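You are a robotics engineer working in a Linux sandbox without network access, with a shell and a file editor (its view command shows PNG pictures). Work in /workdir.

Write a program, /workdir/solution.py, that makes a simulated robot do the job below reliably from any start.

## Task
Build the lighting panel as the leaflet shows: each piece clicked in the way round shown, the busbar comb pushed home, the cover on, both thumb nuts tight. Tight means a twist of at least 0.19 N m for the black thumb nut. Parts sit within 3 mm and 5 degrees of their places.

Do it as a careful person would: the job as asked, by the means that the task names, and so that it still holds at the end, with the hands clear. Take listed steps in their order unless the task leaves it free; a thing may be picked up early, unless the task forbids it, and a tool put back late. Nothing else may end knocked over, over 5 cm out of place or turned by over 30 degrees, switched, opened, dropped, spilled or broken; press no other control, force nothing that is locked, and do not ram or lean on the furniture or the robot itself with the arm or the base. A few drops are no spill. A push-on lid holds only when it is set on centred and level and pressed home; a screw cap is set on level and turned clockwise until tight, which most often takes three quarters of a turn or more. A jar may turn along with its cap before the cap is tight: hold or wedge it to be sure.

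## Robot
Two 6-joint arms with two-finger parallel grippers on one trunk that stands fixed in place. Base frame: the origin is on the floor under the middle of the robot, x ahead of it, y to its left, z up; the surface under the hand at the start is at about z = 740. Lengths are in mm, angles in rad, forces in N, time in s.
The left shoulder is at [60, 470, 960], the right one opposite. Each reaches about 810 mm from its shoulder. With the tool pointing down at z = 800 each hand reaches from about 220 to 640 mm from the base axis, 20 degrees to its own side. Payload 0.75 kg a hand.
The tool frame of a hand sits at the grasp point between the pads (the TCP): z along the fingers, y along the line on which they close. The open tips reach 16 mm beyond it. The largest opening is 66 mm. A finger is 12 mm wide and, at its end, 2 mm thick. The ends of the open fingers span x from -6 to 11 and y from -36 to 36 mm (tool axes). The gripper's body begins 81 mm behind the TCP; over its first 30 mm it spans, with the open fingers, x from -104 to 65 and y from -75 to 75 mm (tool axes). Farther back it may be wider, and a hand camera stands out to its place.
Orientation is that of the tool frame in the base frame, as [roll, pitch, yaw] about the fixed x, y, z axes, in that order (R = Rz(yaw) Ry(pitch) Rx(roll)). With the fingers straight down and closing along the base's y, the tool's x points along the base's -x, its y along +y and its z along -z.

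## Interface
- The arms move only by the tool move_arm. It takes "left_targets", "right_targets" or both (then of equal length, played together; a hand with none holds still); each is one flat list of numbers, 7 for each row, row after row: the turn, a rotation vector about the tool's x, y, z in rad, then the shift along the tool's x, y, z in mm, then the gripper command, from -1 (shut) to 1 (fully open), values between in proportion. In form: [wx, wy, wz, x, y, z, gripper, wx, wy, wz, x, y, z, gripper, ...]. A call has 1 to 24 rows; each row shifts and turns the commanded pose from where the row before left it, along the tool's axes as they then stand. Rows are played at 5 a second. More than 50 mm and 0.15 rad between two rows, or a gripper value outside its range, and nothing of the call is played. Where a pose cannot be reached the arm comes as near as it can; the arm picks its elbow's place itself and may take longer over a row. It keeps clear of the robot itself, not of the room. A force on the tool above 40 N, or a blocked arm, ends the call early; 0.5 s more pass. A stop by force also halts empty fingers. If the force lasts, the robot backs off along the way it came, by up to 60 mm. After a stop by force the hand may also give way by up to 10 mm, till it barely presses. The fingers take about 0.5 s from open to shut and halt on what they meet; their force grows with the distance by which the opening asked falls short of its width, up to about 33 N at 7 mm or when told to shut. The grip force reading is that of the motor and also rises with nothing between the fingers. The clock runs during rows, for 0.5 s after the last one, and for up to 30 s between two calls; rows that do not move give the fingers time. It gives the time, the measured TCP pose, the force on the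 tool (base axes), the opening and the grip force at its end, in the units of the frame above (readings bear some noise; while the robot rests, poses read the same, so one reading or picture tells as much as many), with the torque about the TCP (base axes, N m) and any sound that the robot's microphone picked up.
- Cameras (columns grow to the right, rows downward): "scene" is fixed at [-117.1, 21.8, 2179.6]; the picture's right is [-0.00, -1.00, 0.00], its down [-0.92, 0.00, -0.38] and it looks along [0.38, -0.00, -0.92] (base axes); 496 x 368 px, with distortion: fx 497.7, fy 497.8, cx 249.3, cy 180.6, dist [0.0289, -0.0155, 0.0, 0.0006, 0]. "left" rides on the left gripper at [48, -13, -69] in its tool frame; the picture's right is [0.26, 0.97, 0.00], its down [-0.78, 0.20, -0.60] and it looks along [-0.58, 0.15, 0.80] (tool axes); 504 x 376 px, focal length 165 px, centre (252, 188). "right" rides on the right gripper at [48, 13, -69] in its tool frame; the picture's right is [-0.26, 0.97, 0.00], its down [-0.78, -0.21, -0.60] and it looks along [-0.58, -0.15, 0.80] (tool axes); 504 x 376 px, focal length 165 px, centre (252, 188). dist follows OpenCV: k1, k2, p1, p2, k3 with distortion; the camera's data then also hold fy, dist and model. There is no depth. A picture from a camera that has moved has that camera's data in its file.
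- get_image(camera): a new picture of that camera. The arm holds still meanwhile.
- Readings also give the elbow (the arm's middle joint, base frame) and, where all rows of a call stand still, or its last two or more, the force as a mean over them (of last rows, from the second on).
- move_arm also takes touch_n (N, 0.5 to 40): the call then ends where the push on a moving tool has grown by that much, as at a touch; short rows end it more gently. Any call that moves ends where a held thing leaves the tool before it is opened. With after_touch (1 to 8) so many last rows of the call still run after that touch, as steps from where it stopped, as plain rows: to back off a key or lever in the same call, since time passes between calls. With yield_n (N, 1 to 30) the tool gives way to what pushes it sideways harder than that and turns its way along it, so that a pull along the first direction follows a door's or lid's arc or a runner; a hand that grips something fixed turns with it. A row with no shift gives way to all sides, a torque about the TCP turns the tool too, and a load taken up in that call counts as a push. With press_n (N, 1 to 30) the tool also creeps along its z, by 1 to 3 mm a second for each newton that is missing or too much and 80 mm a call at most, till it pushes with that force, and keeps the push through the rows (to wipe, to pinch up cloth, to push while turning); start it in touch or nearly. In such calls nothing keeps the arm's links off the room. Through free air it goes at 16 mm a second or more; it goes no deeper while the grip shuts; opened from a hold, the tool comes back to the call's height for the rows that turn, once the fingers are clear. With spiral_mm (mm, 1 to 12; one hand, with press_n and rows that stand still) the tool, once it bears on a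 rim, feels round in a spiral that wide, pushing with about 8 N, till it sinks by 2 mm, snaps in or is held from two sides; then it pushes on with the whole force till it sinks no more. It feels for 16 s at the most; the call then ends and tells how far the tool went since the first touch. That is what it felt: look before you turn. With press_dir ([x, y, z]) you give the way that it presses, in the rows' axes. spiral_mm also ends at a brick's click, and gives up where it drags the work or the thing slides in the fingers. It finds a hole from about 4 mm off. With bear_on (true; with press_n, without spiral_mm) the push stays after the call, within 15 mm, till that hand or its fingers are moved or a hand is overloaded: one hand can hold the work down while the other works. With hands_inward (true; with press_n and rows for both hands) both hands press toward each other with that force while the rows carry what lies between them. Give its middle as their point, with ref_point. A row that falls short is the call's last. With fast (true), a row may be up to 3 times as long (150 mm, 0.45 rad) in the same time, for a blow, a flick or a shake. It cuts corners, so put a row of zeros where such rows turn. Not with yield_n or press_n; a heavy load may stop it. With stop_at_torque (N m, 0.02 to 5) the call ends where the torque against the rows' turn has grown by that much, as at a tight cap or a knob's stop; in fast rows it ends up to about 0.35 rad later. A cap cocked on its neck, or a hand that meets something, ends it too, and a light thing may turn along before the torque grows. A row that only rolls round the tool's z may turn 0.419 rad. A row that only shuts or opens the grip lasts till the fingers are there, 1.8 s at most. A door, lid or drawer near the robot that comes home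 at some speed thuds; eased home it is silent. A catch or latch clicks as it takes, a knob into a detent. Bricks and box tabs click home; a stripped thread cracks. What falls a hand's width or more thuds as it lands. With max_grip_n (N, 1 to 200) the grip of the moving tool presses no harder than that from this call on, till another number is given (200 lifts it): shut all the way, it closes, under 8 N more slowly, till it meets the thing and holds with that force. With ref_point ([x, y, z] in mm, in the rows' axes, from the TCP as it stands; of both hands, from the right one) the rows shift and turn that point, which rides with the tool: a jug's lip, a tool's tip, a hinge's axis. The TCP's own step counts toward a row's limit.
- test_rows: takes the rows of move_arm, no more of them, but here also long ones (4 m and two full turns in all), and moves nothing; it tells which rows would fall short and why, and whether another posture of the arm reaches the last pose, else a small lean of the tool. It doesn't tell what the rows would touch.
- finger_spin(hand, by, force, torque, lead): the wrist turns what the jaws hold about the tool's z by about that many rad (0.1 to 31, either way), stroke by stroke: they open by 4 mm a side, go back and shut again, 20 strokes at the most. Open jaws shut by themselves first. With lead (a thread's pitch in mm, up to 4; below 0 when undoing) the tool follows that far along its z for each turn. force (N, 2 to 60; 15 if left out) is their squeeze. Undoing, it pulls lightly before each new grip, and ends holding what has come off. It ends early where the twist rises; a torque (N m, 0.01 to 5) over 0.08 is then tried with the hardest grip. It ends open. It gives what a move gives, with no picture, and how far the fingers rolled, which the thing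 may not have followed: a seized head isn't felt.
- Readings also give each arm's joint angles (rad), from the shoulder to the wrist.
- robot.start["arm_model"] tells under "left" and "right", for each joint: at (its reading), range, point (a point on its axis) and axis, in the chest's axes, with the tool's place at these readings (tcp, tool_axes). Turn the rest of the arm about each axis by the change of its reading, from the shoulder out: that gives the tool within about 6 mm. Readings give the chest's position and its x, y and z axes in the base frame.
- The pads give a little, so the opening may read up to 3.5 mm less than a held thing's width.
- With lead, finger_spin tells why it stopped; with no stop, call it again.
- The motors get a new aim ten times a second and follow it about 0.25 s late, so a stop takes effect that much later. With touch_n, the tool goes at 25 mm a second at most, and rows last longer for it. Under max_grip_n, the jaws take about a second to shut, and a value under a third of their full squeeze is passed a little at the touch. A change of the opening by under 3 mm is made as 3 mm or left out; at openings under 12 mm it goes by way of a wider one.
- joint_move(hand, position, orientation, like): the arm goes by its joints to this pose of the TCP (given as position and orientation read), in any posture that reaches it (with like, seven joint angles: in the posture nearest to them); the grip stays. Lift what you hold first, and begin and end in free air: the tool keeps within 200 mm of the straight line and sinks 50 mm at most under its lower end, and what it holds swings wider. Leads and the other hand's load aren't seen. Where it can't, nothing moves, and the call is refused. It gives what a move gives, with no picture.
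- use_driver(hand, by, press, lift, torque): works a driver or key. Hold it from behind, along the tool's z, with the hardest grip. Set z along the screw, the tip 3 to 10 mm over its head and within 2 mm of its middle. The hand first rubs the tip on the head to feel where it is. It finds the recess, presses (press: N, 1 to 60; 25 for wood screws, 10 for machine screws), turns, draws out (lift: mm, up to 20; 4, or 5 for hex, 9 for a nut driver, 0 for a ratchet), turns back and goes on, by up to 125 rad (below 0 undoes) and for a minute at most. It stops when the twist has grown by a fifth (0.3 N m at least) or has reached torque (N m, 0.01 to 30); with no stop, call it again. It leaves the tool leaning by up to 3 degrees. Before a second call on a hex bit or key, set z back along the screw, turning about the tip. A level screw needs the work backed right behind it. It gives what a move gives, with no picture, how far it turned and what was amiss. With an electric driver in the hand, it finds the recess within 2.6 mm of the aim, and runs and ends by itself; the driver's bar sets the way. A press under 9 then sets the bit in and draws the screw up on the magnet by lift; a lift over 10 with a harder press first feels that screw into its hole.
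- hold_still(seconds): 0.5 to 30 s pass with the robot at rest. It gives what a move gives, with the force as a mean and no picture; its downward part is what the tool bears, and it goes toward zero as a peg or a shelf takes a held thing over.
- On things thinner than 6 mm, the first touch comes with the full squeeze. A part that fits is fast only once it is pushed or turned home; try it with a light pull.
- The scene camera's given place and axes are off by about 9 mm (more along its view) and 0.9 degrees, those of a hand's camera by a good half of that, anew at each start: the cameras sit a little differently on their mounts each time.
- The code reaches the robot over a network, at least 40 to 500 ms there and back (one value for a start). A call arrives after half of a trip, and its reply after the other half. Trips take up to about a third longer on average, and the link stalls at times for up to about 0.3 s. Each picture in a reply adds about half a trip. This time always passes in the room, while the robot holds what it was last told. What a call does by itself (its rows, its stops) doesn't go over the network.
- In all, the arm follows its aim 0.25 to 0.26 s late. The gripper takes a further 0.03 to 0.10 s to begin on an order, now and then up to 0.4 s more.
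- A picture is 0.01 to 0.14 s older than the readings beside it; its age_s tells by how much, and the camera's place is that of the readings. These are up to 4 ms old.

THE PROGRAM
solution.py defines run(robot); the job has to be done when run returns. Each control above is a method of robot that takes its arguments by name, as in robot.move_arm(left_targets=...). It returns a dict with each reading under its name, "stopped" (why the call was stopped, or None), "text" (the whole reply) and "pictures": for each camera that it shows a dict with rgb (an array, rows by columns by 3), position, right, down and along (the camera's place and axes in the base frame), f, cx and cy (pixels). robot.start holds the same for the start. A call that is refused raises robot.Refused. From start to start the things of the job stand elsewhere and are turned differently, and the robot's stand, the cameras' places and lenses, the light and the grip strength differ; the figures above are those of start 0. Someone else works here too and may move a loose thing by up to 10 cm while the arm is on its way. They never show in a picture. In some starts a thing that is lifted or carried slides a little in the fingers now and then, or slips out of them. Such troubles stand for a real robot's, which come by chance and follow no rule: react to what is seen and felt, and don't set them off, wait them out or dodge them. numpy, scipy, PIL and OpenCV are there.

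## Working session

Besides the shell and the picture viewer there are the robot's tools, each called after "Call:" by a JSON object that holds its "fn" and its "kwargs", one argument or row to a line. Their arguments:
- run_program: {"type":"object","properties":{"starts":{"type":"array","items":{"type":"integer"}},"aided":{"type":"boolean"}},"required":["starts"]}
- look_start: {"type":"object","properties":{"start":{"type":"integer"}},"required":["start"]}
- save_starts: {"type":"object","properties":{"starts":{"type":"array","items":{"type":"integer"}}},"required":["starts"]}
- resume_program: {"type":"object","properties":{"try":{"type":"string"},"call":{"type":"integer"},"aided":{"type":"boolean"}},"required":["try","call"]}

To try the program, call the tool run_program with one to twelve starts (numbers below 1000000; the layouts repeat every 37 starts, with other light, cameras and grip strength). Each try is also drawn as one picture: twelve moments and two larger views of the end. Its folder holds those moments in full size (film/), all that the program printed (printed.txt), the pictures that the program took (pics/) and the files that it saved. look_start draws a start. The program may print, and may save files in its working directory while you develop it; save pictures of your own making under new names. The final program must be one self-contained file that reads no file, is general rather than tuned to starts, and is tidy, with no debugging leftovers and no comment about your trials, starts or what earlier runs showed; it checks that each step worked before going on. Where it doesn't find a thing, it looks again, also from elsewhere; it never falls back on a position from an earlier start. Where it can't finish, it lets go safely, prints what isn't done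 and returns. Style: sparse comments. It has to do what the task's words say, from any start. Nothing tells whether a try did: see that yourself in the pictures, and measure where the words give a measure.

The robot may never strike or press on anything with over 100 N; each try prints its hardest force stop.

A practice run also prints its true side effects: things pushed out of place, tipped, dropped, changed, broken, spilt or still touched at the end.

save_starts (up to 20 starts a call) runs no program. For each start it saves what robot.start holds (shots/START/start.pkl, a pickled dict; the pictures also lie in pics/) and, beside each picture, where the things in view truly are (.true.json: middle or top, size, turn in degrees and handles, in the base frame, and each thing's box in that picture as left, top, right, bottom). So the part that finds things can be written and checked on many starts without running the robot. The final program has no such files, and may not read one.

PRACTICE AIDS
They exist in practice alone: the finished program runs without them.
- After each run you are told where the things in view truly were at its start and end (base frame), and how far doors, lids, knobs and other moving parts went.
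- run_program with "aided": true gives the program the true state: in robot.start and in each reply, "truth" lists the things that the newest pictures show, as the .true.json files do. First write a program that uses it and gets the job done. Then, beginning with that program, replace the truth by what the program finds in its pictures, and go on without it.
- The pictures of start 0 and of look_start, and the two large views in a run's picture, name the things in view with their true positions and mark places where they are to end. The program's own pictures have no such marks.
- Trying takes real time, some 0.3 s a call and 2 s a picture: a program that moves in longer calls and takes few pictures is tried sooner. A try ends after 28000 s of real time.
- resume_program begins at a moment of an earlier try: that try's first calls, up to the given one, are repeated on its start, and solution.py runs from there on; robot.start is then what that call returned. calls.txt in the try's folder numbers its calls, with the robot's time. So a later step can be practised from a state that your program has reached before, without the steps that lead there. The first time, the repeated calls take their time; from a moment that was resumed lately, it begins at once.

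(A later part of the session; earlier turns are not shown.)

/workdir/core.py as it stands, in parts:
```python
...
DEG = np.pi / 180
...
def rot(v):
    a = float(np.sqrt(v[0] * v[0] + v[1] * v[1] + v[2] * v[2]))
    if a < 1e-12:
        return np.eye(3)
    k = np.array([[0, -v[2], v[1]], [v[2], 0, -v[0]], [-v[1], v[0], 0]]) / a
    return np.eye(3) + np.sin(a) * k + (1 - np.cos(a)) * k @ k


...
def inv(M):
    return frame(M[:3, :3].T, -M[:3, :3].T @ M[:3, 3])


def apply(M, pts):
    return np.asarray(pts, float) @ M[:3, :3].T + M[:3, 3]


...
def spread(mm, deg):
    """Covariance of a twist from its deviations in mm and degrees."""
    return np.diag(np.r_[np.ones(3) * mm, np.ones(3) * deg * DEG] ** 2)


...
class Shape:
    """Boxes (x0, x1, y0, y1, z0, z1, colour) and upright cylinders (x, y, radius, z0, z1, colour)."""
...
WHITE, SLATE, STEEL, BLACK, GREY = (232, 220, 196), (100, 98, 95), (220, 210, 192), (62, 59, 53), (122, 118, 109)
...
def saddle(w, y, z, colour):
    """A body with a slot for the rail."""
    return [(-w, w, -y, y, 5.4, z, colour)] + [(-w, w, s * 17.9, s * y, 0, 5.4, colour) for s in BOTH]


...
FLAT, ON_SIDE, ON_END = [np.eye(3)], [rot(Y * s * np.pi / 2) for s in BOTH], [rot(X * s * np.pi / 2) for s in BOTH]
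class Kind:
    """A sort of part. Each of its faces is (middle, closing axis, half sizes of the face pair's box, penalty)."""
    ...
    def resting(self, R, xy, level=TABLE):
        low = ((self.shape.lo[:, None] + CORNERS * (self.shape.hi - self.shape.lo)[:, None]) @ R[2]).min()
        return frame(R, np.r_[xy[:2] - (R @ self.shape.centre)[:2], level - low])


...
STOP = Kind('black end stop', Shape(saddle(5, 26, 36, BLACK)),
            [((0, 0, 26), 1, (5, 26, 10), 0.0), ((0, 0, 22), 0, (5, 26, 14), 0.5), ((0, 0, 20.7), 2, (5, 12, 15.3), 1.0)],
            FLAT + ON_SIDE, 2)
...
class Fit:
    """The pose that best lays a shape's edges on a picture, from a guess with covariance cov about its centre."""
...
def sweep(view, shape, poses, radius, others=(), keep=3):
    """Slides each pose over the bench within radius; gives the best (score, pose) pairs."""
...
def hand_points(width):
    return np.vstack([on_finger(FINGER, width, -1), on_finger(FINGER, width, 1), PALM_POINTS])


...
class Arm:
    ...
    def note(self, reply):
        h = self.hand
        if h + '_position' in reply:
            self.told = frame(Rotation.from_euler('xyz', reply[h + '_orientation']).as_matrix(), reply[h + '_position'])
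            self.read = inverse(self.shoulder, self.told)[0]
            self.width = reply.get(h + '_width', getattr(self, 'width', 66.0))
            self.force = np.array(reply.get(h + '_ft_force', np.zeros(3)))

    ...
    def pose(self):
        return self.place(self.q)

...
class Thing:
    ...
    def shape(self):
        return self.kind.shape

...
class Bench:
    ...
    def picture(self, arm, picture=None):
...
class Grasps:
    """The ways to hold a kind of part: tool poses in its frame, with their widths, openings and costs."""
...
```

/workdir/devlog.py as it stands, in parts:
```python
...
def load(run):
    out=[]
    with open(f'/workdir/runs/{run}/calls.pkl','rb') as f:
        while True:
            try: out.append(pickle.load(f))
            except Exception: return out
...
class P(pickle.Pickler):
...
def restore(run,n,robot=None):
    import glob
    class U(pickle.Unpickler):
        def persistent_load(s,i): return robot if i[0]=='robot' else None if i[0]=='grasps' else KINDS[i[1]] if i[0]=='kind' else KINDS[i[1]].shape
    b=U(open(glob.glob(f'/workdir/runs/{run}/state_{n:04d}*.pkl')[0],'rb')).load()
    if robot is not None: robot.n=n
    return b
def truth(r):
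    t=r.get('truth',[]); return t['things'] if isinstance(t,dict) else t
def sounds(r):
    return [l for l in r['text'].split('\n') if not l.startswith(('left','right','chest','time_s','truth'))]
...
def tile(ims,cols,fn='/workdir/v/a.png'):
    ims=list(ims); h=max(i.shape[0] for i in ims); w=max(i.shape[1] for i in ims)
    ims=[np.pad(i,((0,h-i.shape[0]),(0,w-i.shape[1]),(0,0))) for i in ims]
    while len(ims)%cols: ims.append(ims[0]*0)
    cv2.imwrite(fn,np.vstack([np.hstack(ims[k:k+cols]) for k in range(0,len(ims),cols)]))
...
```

Call:
{"fn": "resume_program", "kwargs": {
  "try": "026_start0",
  "call": 579,
  "aided": true
}}

```text
start 0: the program ran to its end; ended at 2020 s after 354 calls; force stops 0; side effects: none; picture: runs/028_start0/film.png
truly, at the start (base frame, mm): busbar comb middle [332.0, 77.0, 748.0], turned 89.0 degrees; white panel cover middle [408.0, 410.0, 766.0], turned -91.0 degrees; blue neutral bar middle [574.0, 322.0, 748.0], turned -150.0 degrees; green earth bar middle [698.0, 419.0, 748.0], turned -154.0 degrees; red main switch middle [504.0, -431.0, 758.0], turned 16.0 degrees; black earth leakage trip middle [407.0, -116.0, 758.0], turned -13.0 degrees; green breaker middle [367.0, -265.0, 778.0], turned -91.0 degrees; green breaker middle [597.0, -148.0, 778.0], turned -80.0 degrees; yellow breaker middle [398.0, -327.0, 778.0], turned -68.0 degrees; blue breaker middle [334.0, -210.0, 778.0], turned -81.0 degrees; blue breaker middle [521.0, -268.0, 778.0], turned -107.0 degrees; grey time switch middle [634.0, -293.0, 758.0], turned -170.0 degrees; white blanking piece middle [320.0, -61.0, 749.0], turned -166.0 degrees; black end stop middle [636.0, -68.0, 745.0], turned -52.0 degrees; black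 thumb nut middle [766.0, -360.0, 748.0], turned 75.0 degrees; black thumb nut middle [555.0, -335.0, 748.0], turned 175.0 degrees
truly, at the end (base frame, mm): busbar comb middle [332.0, 77.0, 748.0], turned 89.0 degrees; white panel cover middle [374.0, 470.0, 766.0], turned -94.0 degrees; blue neutral bar middle [545.0, 133.0, 756.0], turned 90.0 degrees; green earth bar middle [545.0, 17.0, 756.0], turned 90.0 degrees; red main switch middle [475.0, 165.0, 784.0], turned -90.0 degrees; black earth leakage trip middle [475.0, 129.0, 784.0], turned -90.0 degrees; green breaker middle [475.0, 102.0, 784.0], turned -90.0 degrees; green breaker middle [475.0, 84.0, 784.0], turned -90.0 degrees; yellow breaker middle [475.0, 66.0, 784.0], turned -90.0 degrees; blue breaker middle [475.0, 30.0, 784.0], turned -90.0 degrees; blue breaker middle [475.0, 48.0, 784.0], turned -90.0 degrees; grey time switch middle [475.0, 3.0, 782.0], turned -90.0 degrees; white blanking piece middle [475.0, -24.0, 779.0], turned 90.0 degrees; black end stop middle [475.0, -40.0, 764.0], turned -91.0 degrees; black thumb nut middle [766.0, -360.0, 748.0], turned 75.0 degrees; black thumb nut middle [555.0, -335.0, 748.0], turned 175.0 degrees
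TROUBLE the right arm was stopped: out of reach 737
TROUBLE the right arm was stopped: out of reach 740
TROUBLE the right arm was stopped: out of reach 743
TROUBLE found no way to press 833
TROUBLE the black end stop is not as it was 836
FAILED Traceback (most recent call last):
. File "solution.py", line 11, in run
.   F.advance(); save(F.bench,'_%d'%F.step); nv=dump_views(nv)
.   ~~~~~~~~~^^
. File "/workdir/core.py", line 1965, in advance
.   plan = self.plan(kind, at, failures)
. File "/workdir/core.py", line 1913, in plan
.   raise Trouble('found no way to bring the %s' % kind.name)
core.Trouble: found no way to bring the black end stop

step 11 call 933 cpu 94
```

```bash
cd /workdir; cut -c1-150 runs/028_start0/log.txt | grep -v "held\|look\|  in " | head -190; ls runs/028_start0
```

```text
 == step 5 green breaker call 579 view 0 cpu 0
  takeR fitR 31 cost 3.47 call 579 tilt 40.0 room 14.49
  fitR 272 cost 2.3 call 592 tilt 38.64 room 15.12
   panel 0.51 [-0.3  0.7 -0.2 -0.2  0.  -0. ] miss [14.8 -5.1 20.3 -0.3 -1.8  1. ]
   hover [ 2.5  0.  10. ] [ 2.3 -1.   9.6 -0.2 -0.5  0.8]
   panel 0.5 [-0.2  0.6  0.2 -0.3  0.   0. ] miss [ 2.2 -1.1  9.6 -0.2 -0.4  1. ]
   hover [0.  0.  7.3] [ 1.5 -2.   4.4 -0.4 -0.1 -0. ]
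   nudged [-0.5 -0.5  4.3 -0.   0.2  0.1]
   bear 2 [0.  0.  0.8] [-0.  -0.6  0.   0.   0.1 -0.1] [6.1 5.1 4.7]
   bear 7 [-0.  -0.5  0. ] [-0.1 -0.4 -0.1  0.   0.2 -0.2] [7.6 6.1 8.6]
   bear 13 [-0.1 -0.4 -0.1] [ 0.  -0.4 -0.3  0.1  0.2 -0.2] [ 8.2  5.9 13.3]
   bear 18 [ 0.  -0.4 -0.3] [-0.3 -0.1 -1.4  0.4  0.  -0.3] [11.6 10.7 14.5]
 == step 6 yellow breaker call 612 view 4 cpu 2
  takeR fitR 30 cost 2.45 call 612 tilt 40.0 room 92.5
  fitR 272 cost 1.68 call 620 tilt 39.88 room 30.03
   panel 0.52 [-0.3  0.7 -0.  -0.2  0.2  0. ] miss [12.7 -3.5 20.7 -0.6 -0.3  0.6]
   hover [ 2.5  0.  10. ] [ 2.9  0.2  9.1 -0.3 -0.7 -0.2]
   panel 0.48 [-0.2  0.7  0.1 -0.2 -0.  -0. ] miss [ 2.8  0.7  9.1  0.1 -0.5 -0. ]
   hover [0.  0.  7.3] [ 0.1 -0.3  7.4 -0.1 -0.5  0. ]
   nudged [-0.2  0.3  3.2  0.  -0.5 -0.1]
   bear 2 [0.  0.  0.8] [-0.1 -0.  -0.1  0.1  0.   0. ] [6.3 5.2 3.7]
   bear 7 [-0.1 -0.  -0.1] [ 0.1  0.1 -0.2  0.2  0.2 -0.3] [9.7 9.2 6.5]
   bear 13 [ 0.   0.1 -0.2] [ 0.3  0.2 -0.5  0.3  0.1 -0.3] [ 8.1  5.8 11.9]
   bear 18 [ 0.   0.2 -0.5] [ 0.3  0.2 -0.6  0.4 -0.  -0.2] [ 8.4  6.  17.5]
   bear 23 [ 0.   0.2 -0.6] [-0.2  0.4 -1.8  0.5  0.1 -0.2] [14.1 11.7 19.2]
 == step 7 blue breaker call 636 view 8 cpu 3
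  takeR fitR 34 cost 2.19 call 636 tilt 30.0 room 54.51
  fitR 272 cost 1.68 call 644 tilt 30.19 room 21.39
   panel 0.47 [-0.1  1.  -0.2 -0.  -0.  -0.1] miss [13.3 -3.5 21.  -0.4  0.1  0.2]
   hover [ 2.5  0.  10. ] [ 2.   0.6  9.1 -0.2 -0.3  0.2]
   panel 0.5 [ 0.1  1.  -0.2 -0.1  0.4 -0.1] miss [ 2.6  0.5  9.9  0.  -0.9 -0.1]
   hover [0.  0.  7.3] [ 0.6  0.9  6.6 -0.2 -0.5 -0.3]
   nudged [ 0.3 -0.2  0.9 -0.2 -0.2 -0.7]
   bear 7 [ 0.  -0.2  0.9] [ 0.6  0.1  0.5 -0.   0.2 -0.3] [5.5 4.  8.2]
   bear 13 [0.  0.1 0.5] [ 0.7  0.1  0.4  0.1  0.2 -0.4] [ 9.6  7.  12. ]
   bear 18 [0.  0.1 0.4] [ 0.6  0.  -0.7  0.3 -0.  -0.2] [ 0.4 -1.6 15.6]
 == step 8 blue breaker call 663 view 12 cpu 5
  takeR fitR 34 cost 1.75 call 663 tilt 30.0 room 47.26
  fitR 272 cost 1.17 call 671 tilt 30.53 room 35.91
   panel 0.52 [ 0.1  0.7 -0.2 -0.1  0.2 -0. ] miss [12.6 -3.2 19.6 -0.2  0.1  0.8]
   hover [ 2.5  0.  10. ] [ 2.1 -0.7 10.1 -0.3 -0.2  0.1]
   panel 0.5 [-0.   1.  -0.3 -0.1  0.3 -0. ] miss [ 2.3 -0.6 10.3 -0.3 -0.1 -0. ]
   hover [0.  0.  7.3] [ 0.6 -0.1  7.6 -0.3 -0.3 -0.3]
   nudged [ 0.3 -0.1  2.3 -0.3 -0.3 -0.4]
   bear 2 [0.  0.  0.8] [-0.1  0.   0.4  0.1  0.1 -0.3] [5.7 3.3 4.4]
   bear 7 [-0.1  0.   0.4] [ 0.  -0.3  0.2  0.1  0.1 -0.3] [3.5 1.9 9.6]
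   bear 13 [ 0.  -0.3  0.2] [ 0.1 -0.3  0.1  0.2  0.  -0.2] [ 6.6  5.  13. ]
   bear 18 [ 0.  -0.3  0.1] [ 0.2 -0.2 -0.8  0.4  0.1 -0.3] [ 3.5  1.7 14.8]
 == step 9 grey time switch call 688 view 16 cpu 6
  takeR setR takeR fitR 8 cost 5.31 call 688 tilt 10.0 room 57.53
  setR takeR fitR 258 cost 5.09 call 697 tilt 8.92 room 67.15
   down 3 [-0.5 -0.8 -0.6  0.5 -0.6  0. ] [ 1.2 -0.5  6.5]
  takeR fitR 24 cost 1.91 call 705 tilt 50.0 room 53.51
  fitR 258 cost 1.04 call 715 tilt 39.43 room 63.19
   panel 0.51 [-0.2  0.9 -0.2 -0.1  0.2  0.1] miss [12.3 -2.9 19.6  0.9  0.4  0.1]
   hover [ 2.5  0.  10. ] [ 3.1 -0.8  9.1 -0.3 -0.4 -0.1]
   panel 0.5 [-0.1  0.9 -0.3 -0.2  0.2  0.1] miss [ 5.   0.3  8.8  0.6 -1.9  1.5]
   hover [0.  0.  7.3] [ 1.7  1.1  6.9 -0.2 -0.6 -0.4]
   nudged [ 1.8  2.7  3.1 -0.1 -0.7 -0.5]
   bear 2 [0.  0.  0.8] [ 1.4  3.5 -0.2  0.6  0.1 -0.3] [7.6 4.6 3.2]
   bear 7 [ 0.   0.5 -0.2] [ 1.5  3.5 -0.6  0.6  0.2 -0.3] [6.  3.5 7. ]
   bear 13 [ 0.   0.5 -0.6] [ 1.6  3.5 -0.6  0.8  0.1 -0.4] [ 9.3  4.2 12.1]
   bear 18 [ 0.   0.5 -0.6] [ 1.8  3.6 -1.3  1.1  0.1 -0.2] [ 5.5  2.4 16.5]
   bear 23 [ 0.   0.5 -1. ] [ 1.9  2.6 -1.7  1.3 -0.1  0.3] [ 4.3  2.2 19.4]
   bear 28 [ 0.   0.5 -1. ] [ 0.9  2.4 -2.6  1.6 -0.2  0.3] [ 6.1  4.5 21.3]
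 == step 10 white blanking piece call 736 view 23 cpu 9
  takeR fitR 31 cost 2.8 call 736 tilt 50.0 room 34.51
TROUBLE the right arm was stopped: out of reach 737
  takeR fitR 31 cost 5.8 call 738 tilt 50.0 room 34.51
TROUBLE the right arm was stopped: out of reach 740
  takeR setR takeR fitR 25 cost 5.89 call 741 tilt 40.0 room 46.38
TROUBLE the right arm was stopped: out of reach 743
  takeR setR takeR fitR 23 cost 6.06 call 744 tilt 30.0 room 39.16
  setR takeR fitR 212 cost 5.05 call 752 tilt 60.23 room 82.13
   down 3 [ 1.1  0.8 -0.7  0.3 -0.1 -0.4] [-4.5 -1.5  6.4]
  takeR fitR 54 cost 0.95 call 761 tilt 20.0 room 70.44
  fitR 212 cost 0.81 call 769 tilt 19.65 room 40.28
   panel 0.5 [ 0.5  0.5 -0.6 -0.3  0.1 -0.2] miss [ 7.3 -1.  21.1  0.4  0.8  0.3]
   hover [ 2.5  0.  10. ] [ 1.7  0.1 10.4 -0.3 -0.4  0.3]
   panel 0.5 [ 0.6  0.5 -0.9 -0.4  0.2 -0.3] miss [ 1.6  0.4 10.5 -0.2 -0.3  0.4]
   hover [0.  0.  7.3] [ 0.8  1.1  6.6 -0.2 -0.6 -0. ]
   nudged [ 0.7  1.8  3.5  0.1 -0.4 -0.3]
   bear 2 [0.  0.  0.8] [ 0.4  1.   0.4  0.  -0.  -0.4] [4.6 1.8 6.6]
   bear 7 [0.  0.5 0.4] [ 0.5  0.7  0.4 -0.1  0.  -0.2] [-1.8 -3.2  8.3]
   bear 13 [0.  0.5 0.4] [ 0.4  1.1  0.1  0.  -0.1 -0.2] [ 3.1 -0.4 15.6]
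   bear 18 [0.  0.5 0.1] [ 0.1  0.9 -1.   0.1  0.1 -0.1] [ 4.6  1.4 18.6]
 == step 11 black end stop call 787 view 30 cpu 12
  takeR setR takeR fitR 195 cost 15.22 call 787 tilt 30.0 room 4.09
  setR takeR fitR 200 cost 8.03 call 796 tilt 28.36 room 64.48
   down 3 [ 2.6  3.1 -1.   0.3 -0.7  0.2] [2.3 2.  4.9]
  takeR fitR 53 cost 3.68 call 804 tilt 50.0 room 42.05
  fitR 200 cost 1.44 call 814 tilt 39.45 room 56.65
   panel 0.49 [-0.2  1.   0.  -0.1  0.2  0. ] miss [ 4.2  0.9 76.8 -0.  -0.3 -0.1]
   hover [ 2.5  0.  55. ] [ 2.7 -0.7 54.  -0.2 -0.3 -0.1]
   panel 0.5 [-0.   0.9 -0.   0.   0.3  0. ] miss [ 2.7 -1.1 53.9 -0.3 -0.6  0.1]
   hover [ 1.5  0.  10. ] [ 0.8  0.4 10.1  0.3  0.   0.2]
   panel 0.47 [-0.2  1.  -0.5 -0.2 -0.3  0.1] miss [ 0.9 -0.2 11.  -0.5 -0.1  0.2]
   hover [0.  0.  7.3] [ 0.7 -0.2  7.5 -1.  -0.5 -0.1]
   nudged [ 0.9 -0.8  1.5 -1.2 -0.7 -0.2]
   bear 7 [ 0.  -0.5  1.5] [ 1.5 -2.4 -3.7 -0.  -0.5  0.4] [ 0.9 -1.1  4.9]
   bear 13 [ 0.  -0.5 -1. ] [ 1.4 -1.3 -4.9  0.1 -0.5  0.2] [ 2.4 -0.5 12.1]
   bear 18 [ 0.  -0.5 -1. ] [ 2.  -0.5 -7.9  0.2 -0.7 -0.1] [ 6.3  1.7 13.2]
   bear 23 [ 0.  -0.5 -1. ] [ 1.9 -0.4 -8.   0.1 -0.6 -0.5] [ 8.5  3.7 18.1]
   bear 28 [ 0.  -0.4 -1. ] [ 1.9 -0.4 -8.1  0.1 -0.6 -0.5] [ 5.   0.2 23.1]
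   bear 32 [ 0.  -0.4 -1. ] [ 2.2 -0.5 -8.3 -0.2 -0.7 -0.8] [ 5.8  2.8 24. ]
TROUBLE found no way to press 833
  takeR fitR 56 cost 2.23 call 833 tilt 19.08 room 54.94
   forget black end stop [465.  -36.  756.5]
TROUBLE the black end stop is not as it was 836
   forget black thumb nut [ 759.  -353.   748.5]
FAILED Traceback (most recent call last):
. File "solution.py", line 11, in run
.   F.advance(); save(F.bench,'_%d'%F.step); nv=dump_views(nv)
.   ~~~~~~~~~^^
. File "/workdir/core.py", line 1965, in advance
.   plan = self.plan(kind, at, failures)
. File "/workdir/core.py", line 1913, in plan
.   raise Trouble('found no way to bring the %s' % kind.name)
core.Trouble: found no way to bring the black end stop

step 11 call 933 cpu 94
calls.pkl
calls.txt
film
film.png
log.txt
pics
printed.txt
solution.py
state_0612_6.pkl
state_0636_7.pkl
state_0663_8.pkl
state_0688_9.pkl
state_0736_10.pkl
state_0787_11.pkl
views
```

```bash
cd /workdir; cat tools/calls.py tools/pv.py; python - <<'EOF'
from devlog import *
L=load('028_start0')
for n in (737,740,743):
    name,k,r=L[n-579]; print(n,name,sounds(r), r['right_position'], r['right_joint angles'], len(k['right_targets'])//7)
for n in range(815,834):
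    name,k,r=L[n-579]; print(n,name,sounds(r), r.get('right_width'))
EOF
```

```text
import sys; sys.path.insert(0,'/workdir')
from devlog import *
L=load(sys.argv[1]); off=int(sys.argv[2]); a,b=(int(sys.argv[3]),int(sys.argv[4])) if len(sys.argv)>3 else (0,9999)
for i,(n,k,r) in enumerate(L):
    if not a<=i+off<=b: continue
    h='left' if 'left_targets' in k or k.get('hand')=='left' or k.get('camera')=='left' else 'right'
    rows=len(k.get(h+'_targets',[]))//7
    print(i+off,n[:6],h[0],rows,'t%.0f'%r.get('time_s',0),np.round(r.get(h+'_position',[0]),1),'F',np.round(r.get(h+'_ft_force',[0])),'w',r.get(h+'_width'),r.get('stopped') or '',' '.join(s for s in sounds(r) if s.strip() and not s.startswith(('picture','age')))[:200])
import sys; sys.path.insert(0,'/workdir')
from devlog import *
# pv.py RUN OFFSET scale x0 y0 x1 y1 cols call... : raw pictures (rotated 180) taken at or after these calls
run,off,s=sys.argv[1],int(sys.argv[2]),float(sys.argv[3]); x0,y0,x1,y1,cols=map(int,sys.argv[4:9]); L=load(run); ims=[]
for c in map(int,sys.argv[9:]):
    i=next(i for i in range(c-off,len(L)) if L[i][0]=='get_image'); cam=L[i][1]['camera']; im=np.asarray(L[i][2]['pictures'][cam]['rgb'])[:,:,::-1]
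    im=cv2.resize((im if cam=='scene' else im[::-1,::-1])[y0:y1,x0:x1],None,fx=s,fy=s,interpolation=cv2.INTER_CUBIC); cv2.putText(im,str(i+off),(5,15),0,.5,(0,255,0)); ims.append(im)
tile(ims,cols)
737 move_arm [] [247.4, -71.3, 830.2] [1.456, 0.454, 0.0, 2.063, -1.358, 0.801, 2.36] 24
740 move_arm [] [248.1, -72.1, 830.9] [1.452, 0.449, 0.0, 2.065, -1.351, 0.796, 2.342] 7
743 move_arm [] [249.3, -75.6, 841.4] [1.435, 0.405, 0.0, 2.056, -1.251, 0.782, 1.463] 24
815 move_arm [] 50.8
816 move_arm [] 50.8
817 get_image ['taken'] None
818 move_arm [] 50.8
819 move_arm [] 50.8
820 get_image ['taken'] None
821 move_arm [] 50.8
822 get_image ['taken'] None
823 move_arm [] 50.8
824 move_arm [] 50.8
825 move_arm [] 50.8
826 move_arm [] 50.8
827 move_arm [] 50.8
828 move_arm [] 50.8
829 move_arm [] 50.8
830 move_arm [] 50.8
831 move_arm [] 50.8
832 move_arm [] 59.7
833 move_arm [] 59.7
```

```bash
cd /workdir; ls runs/028_start0/views | tail -12; python - <<'EOF'
from devlog import *
import glob
f=sorted(glob.glob('runs/028_start0/views/*.jpg'))
tile([cv2.imread(x) for x in f[-4:]],2)
EOF
```

```text
026.jpg
027.jpg
028.jpg
029.jpg
030.jpg
031.jpg
032.jpg
033.jpg
034.jpg
035.jpg
036.jpg
037.jpg
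```

View /workdir/v/a.png

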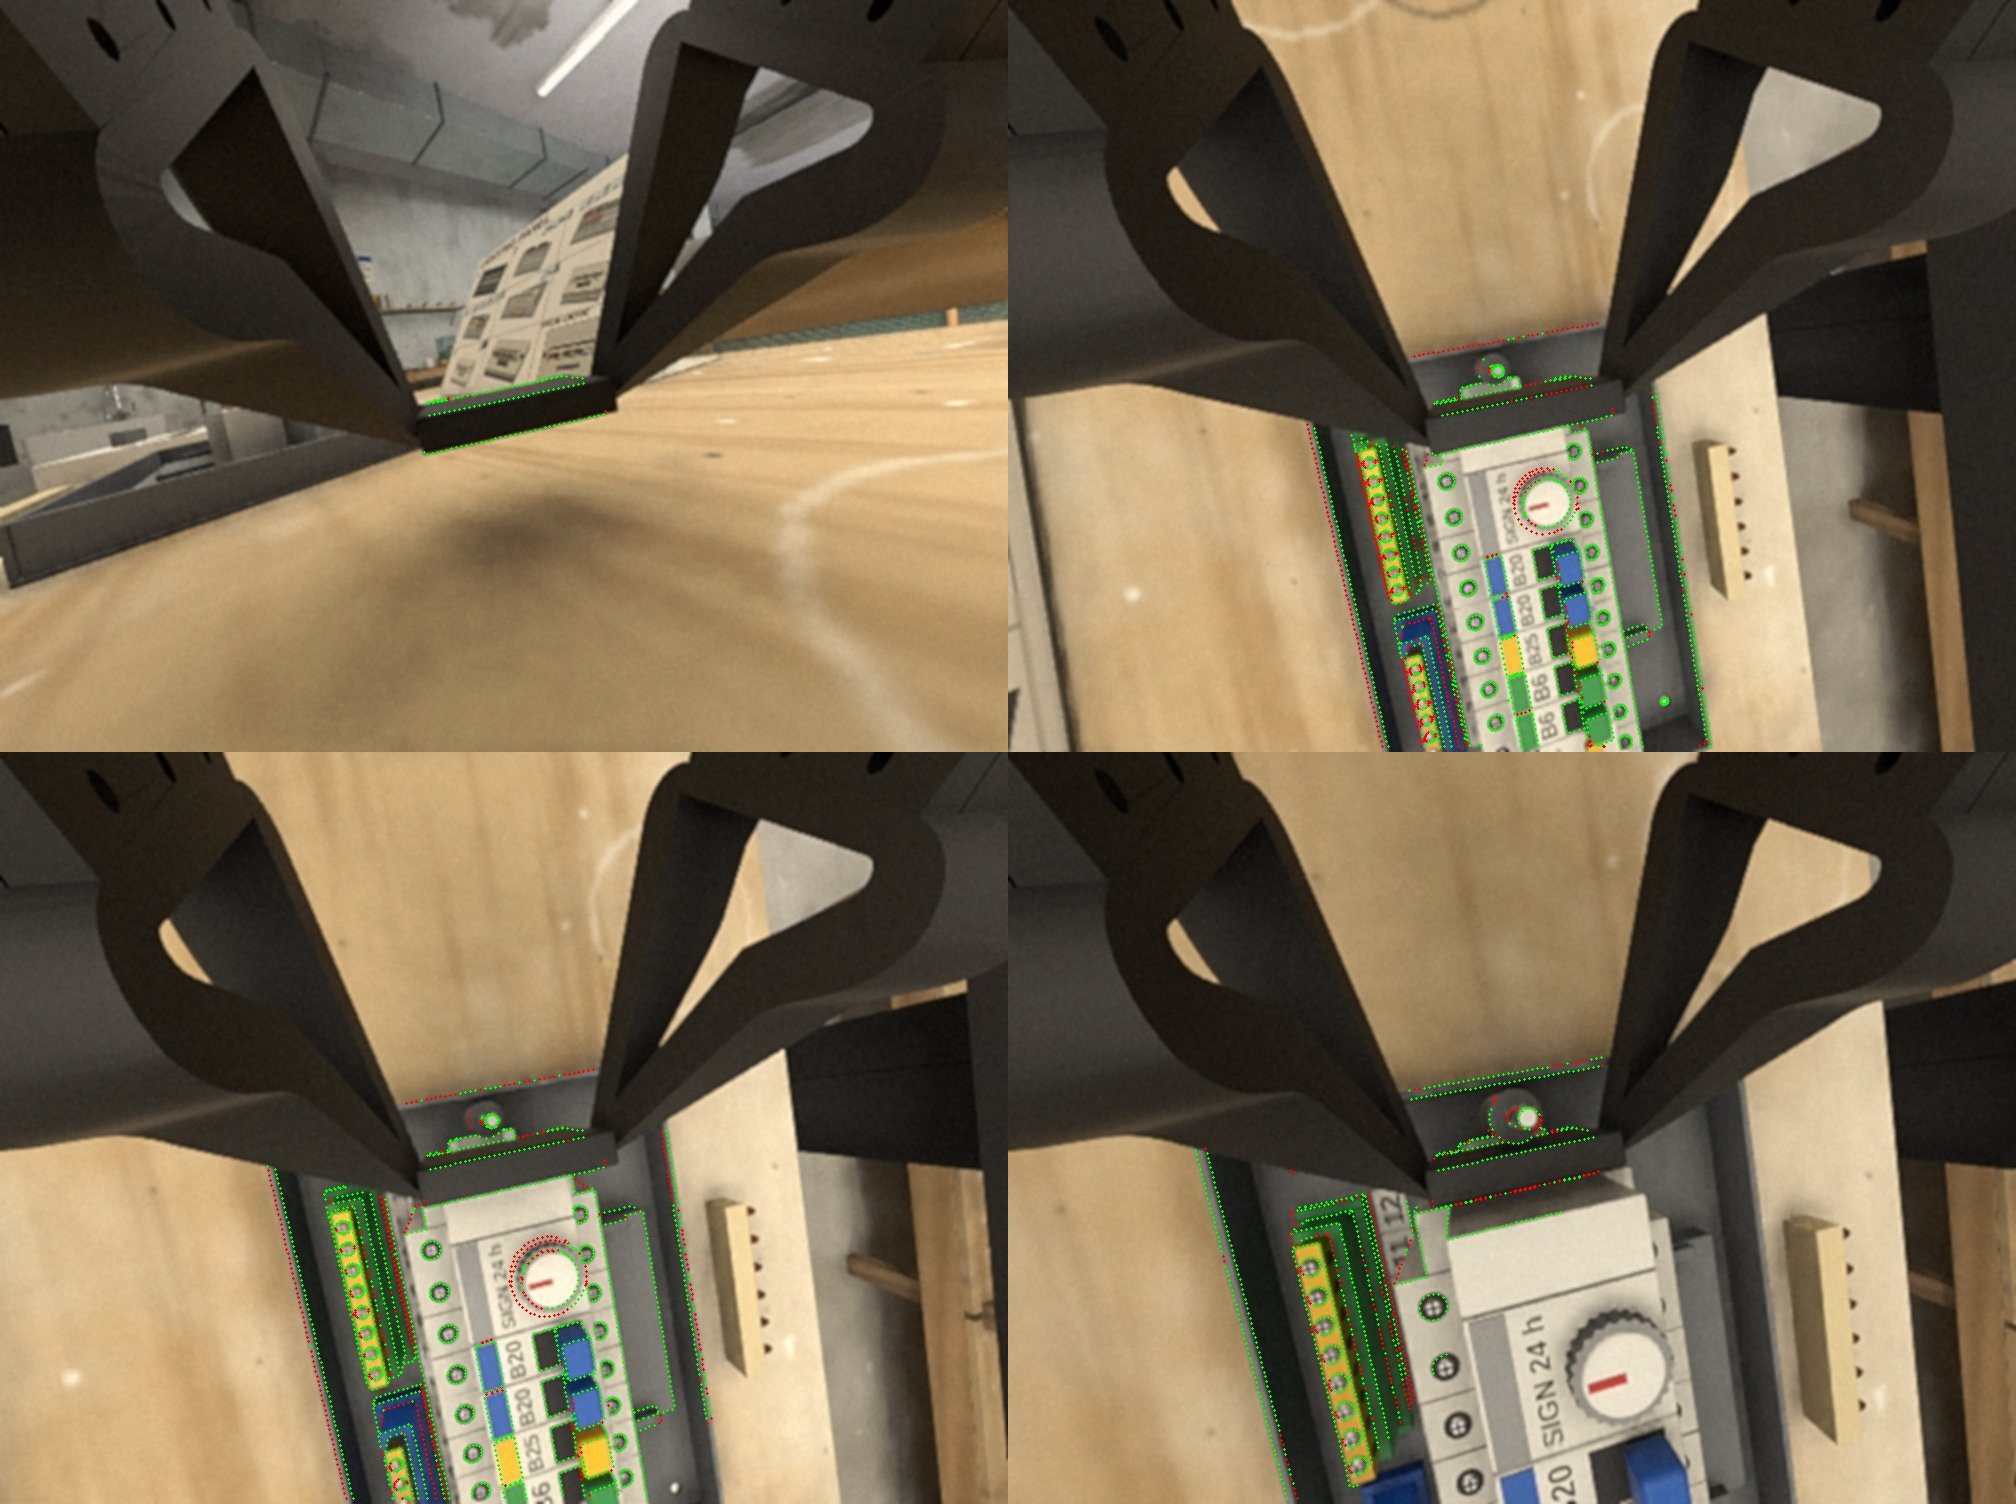

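```bash
cd /workdir; grep -n "step 11" -A32 runs/028_start0/log.txt | cut -c1-150 | head -24; python - <<'EOF'
from devlog import *
from core import *
L=load('028_start0'); b=restore('028_start0',787); a=b.arms['right']
for n in range(795,836):
    name,k,r=L[n-579]; a.note(r)
    for t in truth(r):
        if t['name']=='black end stop': print(n,name,np.array(t['centre']),t['yaw'],t['tilt'],'tool',a.pose[:3,3],'rel',np.array(t['centre'])-a.pose[:3,3], t.get('size'))
print(L[737-579][2]['text'][:400])
EOF
```

```text
125: == step 11 black end stop call 787 view 30 cpu 12
126-  takeR setR takeR fitR 195 cost 15.22 call 787 tilt 30.0 room 4.09
127-   look 0.74 0.72 1.0 [ 0.7  1.2 -0.8 -0.   0.  -0.4] inf
128-   in [-0.7  0.2  1.  -0.   0.2 -0.1] width 29.4 30.6
129-   held 0.78 0.79 0.79 0.79 [ 2.6  1.3 -0.5  1.1 -1.1 -1.4] 29.4 inf
130-  setR takeR fitR 200 cost 8.03 call 796 tilt 28.36 room 64.48
131-   held 0.78 0.78 [-0.1  0.1 -0.2  0.  -0.1 -0.2] 29.4 inf
132-   down 3 [ 2.6  3.1 -1.   0.3 -0.7  0.2] [2.3 2.  4.9]
133-  takeR fitR 53 cost 3.68 call 804 tilt 50.0 room 42.05
134-   look 0.8 0.55 1.0 [ 0.1  1.6 -1.6 -0.1  0.1  0. ] inf
135-   in [ 2.4 -0.5  1.7  0.7 -1.2 -0.6] width 50.8 52.0
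136-   held 0.7 0.76 [ 2.8  4.8  0.6  0.5 -0.4 -0.7] 50.8 inf
137-  fitR 200 cost 1.44 call 814 tilt 39.45 room 56.65
138-   held 0.57 0.59 [-0.   0.2 -0.3 -0.5  0.3 -0.1] 50.8 inf
139-   panel 0.49 [-0.2  1.   0.  -0.1  0.2  0. ] miss [ 4.2  0.9 76.8 -0.  -0.3 -0.1]
140-   hover [ 2.5  0.  55. ] [ 2.7 -0.7 54.  -0.2 -0.3 -0.1]
141-   held 0.57 0.57 [-0.2  0.1 -0.4 -0.2  0.2  0.1] 50.8 inf
142-   panel 0.5 [-0.   0.9 -0.   0.   0.3  0. ] miss [ 2.7 -1.1 53.9 -0.3 -0.6  0.1]
143-   hover [ 1.5  0.  10. ] [ 0.8  0.4 10.1  0.3  0.   0.2]
144-   held 0.43 0.45 [-0.2 -0.   0.9 -0.4  0.2  0.1] 50.8 inf
145-   panel 0.47 [-0.2  1.  -0.5 -0.2 -0.3  0.1] miss [ 0.9 -0.2 11.  -0.5 -0.1  0.2]
146-   hover [0.  0.  7.3] [ 0.7 -0.2  7.5 -1.  -0.5 -0.1]
147-   nudged [ 0.9 -0.8  1.5 -1.2 -0.7 -0.2]
148-   bear 7 [ 0.  -0.5  1.5] [ 1.5 -2.4 -3.7 -0.  -0.5  0.4] [ 0.9 -1.1  4.9]
795 move_arm [639. -67. 771.] -90.0 91 tool [619.54 -69.6  782.83] rel [ 19.46   2.6  -11.83] [10.0, 52.0, 36.0]
796 get_image [639. -67. 771.] -90.0 91 tool [619.54 -69.6  782.83] rel [ 19.46   2.6  -11.83] [10.0, 52.0, 36.0]
797 move_arm [ 511. -203.  769.] -37.0 90 tool [ 492.13 -195.74  781.71] rel [ 18.87  -7.26 -12.71] [10.0, 52.0, 36.0]
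798 get_image [ 511. -203.  769.] -37.0 90 tool [ 492.13 -195.74  781.71] rel [ 18.87  -7.26 -12.71] [10.0, 52.0, 36.0]
799 move_arm [ 512. -202.  751.] -32.0 90 tool [ 492.11 -195.29  763.09] rel [ 19.89  -6.71 -12.09] [10.0, 52.0, 36.0]
800 move_arm [ 513. -202.  746.] -20.0 90 tool [ 493.21 -194.69  757.71] rel [ 19.79  -7.31 -11.71] [10.0, 52.0, 36.0]
801 move_arm [ 515. -201.  745.] -65.0 91 tool [ 494.9  -193.31  757.1 ] rel [ 20.1   -7.69 -12.1 ] [10.0, 52.0, 36.0]
802 move_arm [ 514. -201.  745.] -50.0 90 tool [ 494.49 -193.61  757.4 ] rel [ 19.51  -7.39 -12.4 ] [10.0, 52.0, 36.0]
803 move_arm [ 514. -201.  745.] -120.0 90 tool [ 494.58 -193.6   757.61] rel [ 19.42  -7.4  -12.61] [10.0, 52.0, 36.0]
804 move_arm [ 514. -201.  745.] -120.0 90 tool [ 476.75 -183.34  793.39] rel [ 37.25 -17.66 -48.39] [10.0, 52.0, 36.0]
805 move_arm [ 514. -201.  745.] -120.0 90 tool [ 481.99 -241.53  816.71] rel [ 32.01  40.53 -71.71] [10.0, 52.0, 36.0]
806 move_arm [ 514. -201.  745.] -120.0 90 tool [ 481.79 -241.63  816.51] rel [ 32.21  40.63 -71.51] [10.0, 52.0, 36.0]
807 get_image [ 514. -201.  745.] -120.0 90 tool [ 481.79 -241.63  816.51] rel [ 32.21  40.63 -71.51] [10.0, 52.0, 36.0]
808 move_arm [ 514. -201.  745.] -120.0 90 tool [ 492.12 -221.46  767.81] rel [ 21.88  20.46 -22.81] [10.0, 52.0, 36.0]
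809 move_arm [ 514. -201.  745.] -120.0 90 tool [ 499.04 -212.5   758.01] rel [ 14.96  11.5  -13.01] [10.0, 52.0, 36.0]
810 move_arm [ 514. -201.  745.] -120.0 90 tool [ 500.28 -212.32  757.9 ] rel [ 13.72  11.32 -12.9 ] [10.0, 52.0, 36.0]
811 move_arm [ 514. -201.  745.] -120.0 90 tool [ 500.13 -212.43  757.83] rel [ 13.87  11.43 -12.83] [10.0, 52.0, 36.0]
812 move_arm [ 512. -198.  745.] -39.0 90 tool [ 496.65 -208.19  757.74] rel [ 15.35  10.19 -12.74] [10.0, 52.0, 36.0]
813 move_arm [ 513. -197.  773.] -87.0 90 tool [ 497.83 -207.05  786.14] rel [ 15.17  10.05 -13.14] [10.0, 52.0, 36.0]
814 get_image [ 513. -197.  773.] -87.0 90 tool [ 497.83 -207.05  786.14] rel [ 15.17  10.05 -13.14] [10.0, 52.0, 36.0]
815 move_arm [476. -48. 883.] -81.0 8 tool [466.43 -58.33 897.73] rel [  9.57  10.33 -14.73] [10.0, 52.0, 36.0]
816 move_arm [476. -44. 848.] -90.0 1 tool [466.23 -52.74 863.89] rel [  9.77   8.74 -15.89] [10.0, 52.0, 36.0]
817 get_image [476. -44. 848.] -90.0 1 tool [466.23 -52.74 863.89] rel [  9.77   8.74 -15.89] [10.0, 52.0, 36.0]
818 move_arm [475. -41. 828.] -90.0 1 tool [466.35 -50.39 843.23] rel [  8.65   9.39 -15.23] [10.0, 52.0, 36.0]
819 move_arm [474. -42. 826.] -90.0 1 tool [464.76 -51.2  841.05] rel [  9.24   9.2  -15.05] [10.0, 52.0, 36.0]
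820 get_image [474. -42. 826.] -90.0 1 tool [464.76 -51.2  841.05] rel [  9.24   9.2  -15.05] [10.0, 52.0, 36.0]
821 move_arm [475. -40. 782.] -90.0 2 tool [465.88 -49.86 797.08] rel [  9.12   9.86 -15.08] [10.0, 52.0, 36.0]
822 get_image [475. -41. 782.] -90.0 2 tool [465.88 -49.86 797.08] rel [  9.12   8.86 -15.08] [10.0, 52.0, 36.0]
823 move_arm [475. -40. 778.] -90.0 1 tool [466.07 -49.41 793.67] rel [  8.93   9.41 -15.67] [10.0, 52.0, 36.0]
824 move_arm [475. -40. 773.] -90.0 1 tool [465.66 -49.4  787.69] rel [  9.34   9.4  -14.69] [10.0, 52.0, 36.0]
825 move_arm [473. -41. 767.] -90.0 2 tool [463.37 -50.17 782.46] rel [  9.63   9.17 -15.46] [10.0, 52.0, 36.0]
826 move_arm [474. -41. 766.] -90.0 2 tool [464.27 -50.14 781.26] rel [  9.73   9.14 -15.26] [10.0, 52.0, 36.0]
827 move_arm [474. -41. 763.] -90.0 2 tool [464.97 -50.52 778.34] rel [  9.03   9.52 -15.34] [10.0, 52.0, 36.0]
828 move_arm [474. -41. 763.] -91.0 2 tool [465.08 -50.59 778.16] rel [  8.92   9.59 -15.16] [10.0, 52.0, 36.0]
829 move_arm [474. -41. 763.] -91.0 2 tool [465.08 -50.59 778.06] rel [  8.92   9.59 -15.06] [10.0, 52.0, 36.0]
830 move_arm [474. -42. 763.] -91.0 1 tool [465.08 -50.7  777.94] rel [  8.92   8.7  -14.94] [10.0, 52.0, 36.0]
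831 move_arm [475. -41. 764.] -91.0 1 tool [464.97 -50.34 779.73] rel [ 10.03   9.34 -15.73] [10.0, 52.0, 36.0]
832 move_arm [475. -40. 764.] -91.0 0 tool [465.27 -50.33 779.72] rel [  9.73  10.33 -15.72] [10.0, 52.0, 36.0]
833 move_arm [475. -40. 764.] -91.0 0 tool [464.06 -75.59 812.58] rel [ 10.94  35.59 -48.58] [10.0, 52.0, 36.0]
834 move_arm [475. -40. 764.] -91.0 0 tool [461.92 -55.7  862.97] rel [ 13.08  15.7  -98.97] [10.0, 52.0, 36.0]
835 move_arm [475. -40. 764.] -91.0 0 tool [464.86 -54.44 826.05] rel [ 10.14  14.44 -62.05] [10.0, 52.0, 36.0]
time_s: 1509.2
left_position: [48.4, 223.0, 1116.2]
left_orientation: [-3.098, 0.105, 1.588]
left_ft_force: [1.4, 0.2, -0.1]
left_torque: [-0.03, -0.03, -0.01]
left_width: 53.1
left_gripper_force: 0.1
left_joint angles: [1.585, -0.421, 0.0, 1.803, 0.04, 1.655, 0.035]
left_elbow: [61.0, 537.8, 1258.1]
right_position: [247.4, -71.3, 830.2]
right_orientation: [3.052, 0.857, -2.99]
right_ft_force: [0.
```

```bash
cd /workdir; python tools/calls.py 028_start0 579 805 814; python - <<'EOF'
from devlog import *
from core import *
L=load('028_start0'); b=restore('028_start0',787); a=b.arms['right']
for n in (737,740,743): print([l for l in L[n-579][2]['text'].split('\n') if 'reach' in l or 'row' in l])
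for n in (793,794,810,811,812):
    a.note(L[n-579][2]); P=apply(a.pose,hand_points(a.width)); k=P[:,2].argmin(); print(n,P[k],hand_points(a.width)[k],a.pose[:3,:3].round(2).tolist())
g=Grasps(STOP,b.arms.values()); print(g.pose[53], g.cost[53])
EOF
```

```text
805 move_a r 24 t1630 [ 486.2 -248.8  813.7] F [1. 0. 1.] w 66.0  
806 move_a r 2 t1632 [ 486.  -248.9  813.5] F [1. 0. 3.] w 66.0  
807 get_im r 0 t0 [0] F [0] w None  taken
808 move_a r 9 t1634 [ 496.  -228.8  764.5] F [-3. -1.  3.] w 66.0  
809 move_a r 5 t1636 [ 503.  -219.9  754.7] F [-6. -3.  5.] w 66.0  
810 move_a r 4 t1637 [ 504.1 -219.7  754.5] F [ 1. -1.  4.] w 66.0  
811 move_a r 4 t1639 [ 503.9 -219.8  754.4] F [ 1. -2.  5.] w 66.0  
812 move_a r 2 t1640 [ 500.5 -215.5  754.3] F [-1. -0.  6.] w 50.8  
813 move_a r 7 t1642 [ 502.1 -214.4  782.9] F [ 3.  1. -4.] w 50.8  
814 get_im r 0 t0 [0] F [0] w None  taken
["right hand out of reach, approached as far as the arm can: row 24 (row 24: the arm would meet the robot's body; short by 9.0 mm and 0.0 rad)"]
["right hand out of reach, approached as far as the arm can: row 3 (row 3: the arm would meet the robot's body; short by 10.0 mm and 0.0 rad)"]
["right hand out of reach, approached as far as the arm can: row 8 (row 8: the arm would meet the robot's body; short by 2.0 mm and 0.122 rad)"]
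793 [638.21 -92.88 742.66] [-1.5 30.  15.4] [[0.78, 0.44, 0.44], [0.38, -0.9, 0.22], [0.5, -0.0, -0.87]]
794 [618.2  -50.59 742.59] [ -1.5 -17.3  15.4] [[0.78, 0.44, 0.45], [0.38, -0.9, 0.22], [0.5, 0.0, -0.87]]
810 [ 472.97 -188.83  741.15] [ 8.6 35.6 15.4] [[-0.31, -0.86, 0.4], [-0.55, 0.5, 0.67], [-0.78, -0.01, -0.63]]
811 [ 472.92 -188.85  741.05] [ 8.6 35.6 15.4] [[-0.31, -0.86, 0.4], [-0.55, 0.51, 0.67], [-0.78, -0.01, -0.63]]
812 [ 475.73 -188.57  741.25] [ 8.6 28.  15.4] [[-0.31, -0.87, 0.39], [-0.55, 0.5, 0.67], [-0.78, -0.01, -0.63]]
[[-0.77  0.   -0.64 12.83]
 [ 0.    1.   -0.    0.  ]
 [ 0.64  0.   -0.77 36.62]
 [ 0.    0.    0.    1.  ]] 0.5988271031125824
```

```bash
cd /workdir; cat tools/z1.py | head -30; python tools/pv.py 028_start0 579 5 190 170 330 250 2 796 807 814 817
```

```text
import sys; sys.path.insert(0,'/workdir')
from devlog import *
from core import *
def wire(view,things,s=4,box=None):
    im=cv2.resize(np.clip(view.rgb,0,255).astype(np.uint8)[:,:,::-1],None,fx=s,fy=s,interpolation=cv2.INTER_CUBIC)
    for i,(sh,pose) in enumerate(things):
        e=Edges(view,sh,pose,things[:i]+things[i+1:])
        for p in e.px: cv2.circle(im,tuple(np.rint((p+.5)*s-.5).astype(int).tolist()),1,(0,255,0) if i==0 else (0,0,255),-1)
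    if box is not None: im=im[box[1]*s:box[3]*s,box[0]*s:box[2]*s]
    return im[::-1,::-1].copy()
if __name__=='__main__':
    L=load('024_start0'); b=restore('024_start0',147); arm=b.arms['left']; th=arm.load
    v=b.picture(arm,L[-1][2]['pictures']['left'])
    p0=twisted(th.pose,-np.r_[-1.5,-3.1,-5.4,2.7*DEG,-.1*DEG,-.9*DEG],th.middle)
    tile([wire(v,[(th.shape,p)],4,(200,30,330,250)) for p in (p0,th.pose)]+[wire(v,[],4,(200,30,330,250))],3)
```

View /workdir/v/a.png

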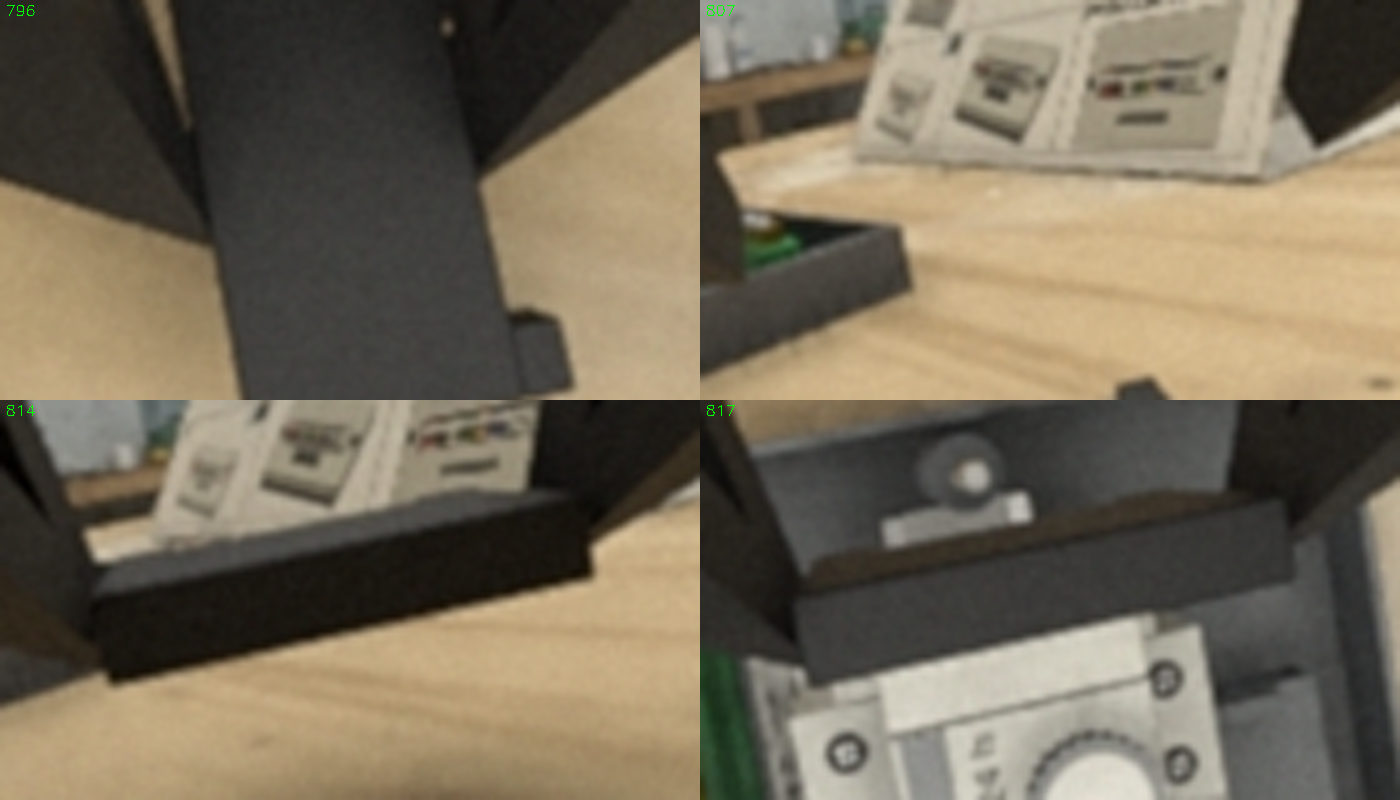

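```bash
cd /workdir; cat > tools/stop1.py <<'EOF'
from z1 import *
L=load('028_start0'); b=restore('028_start0',787); a=b.arms['right']
def view(n):
    a.note(L[n-580][2]); return b.picture(a,L[n-579][2]['pictures']['right'])
# lying stop seen at 789?,807
for n in range(788,809):
    if L[n-579][0]!='get_image': continue
    v=view(n); t=[t for t in truth(L[n-579][2]) if t['name']=='black end stop'][0]
    if t['centre'][2]>750: continue
    for w,y,h in ((5,26,36),(4.9,26,36),(4.7,26,36),(4.7,25.7,35.5),(5,25.5,35)):
        k=Kind('s',Shape(saddle(w,y,h,BLACK)),[],FLAT+ON_SIDE)
        c=np.array(t['centre'])-[10,-3,0]
        g=sweep(v,k.shape,[k.resting(rot(Z*d*DEG)@ON_SIDE[0],c) for d in range(0,360,8)],15)
        f=max([Fit(v,k.shape,p,spread((4,4,5),(.3,.3,4))) for _,p in g],key=lambda f:f.support)
        print(n,(w,y,h),'%.2f'%f.share,apply(f.pose,k.shape.centre),np.sqrt(np.diag(np.linalg.inv(f.info+1e-6*np.eye(6))))[:3])
EOF
cd tools; python stop1.py
```

```text
790 (5, 26, 36) 0.74 [627.2  -62.51 743.53] [0.29 0.46 1.68]
790 (4.9, 26, 36) 0.74 [627.19 -62.5  743.61] [0.28 0.45 1.68]
790 (4.7, 26, 36) 0.74 [627.19 -62.5  743.79] [0.28 0.44 1.68]
790 (4.7, 25.7, 35.5) 0.74 [627.07 -62.77 745.62] [0.27 0.41 1.56]
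790 (5, 25.5, 35) 0.73 [626.95 -63.   746.72] [0.29 0.42 1.55]
807 (5, 26, 36) 0.81 [ 507.6  -195.28  743.18] [0.63 0.88 0.56]
807 (4.9, 26, 36) 0.81 [ 507.58 -195.25  743.29] [0.64 0.89 0.56]
807 (4.7, 26, 36) 0.81 [ 507.58 -195.24  743.48] [0.64 0.9  0.57]
807 (4.7, 25.7, 35.5) 0.81 [ 506.75 -196.44  744.25] [0.62 0.86 0.55]
807 (5, 25.5, 35) 0.80 [ 506.12 -197.32  744.52] [0.61 0.85 0.54]
```

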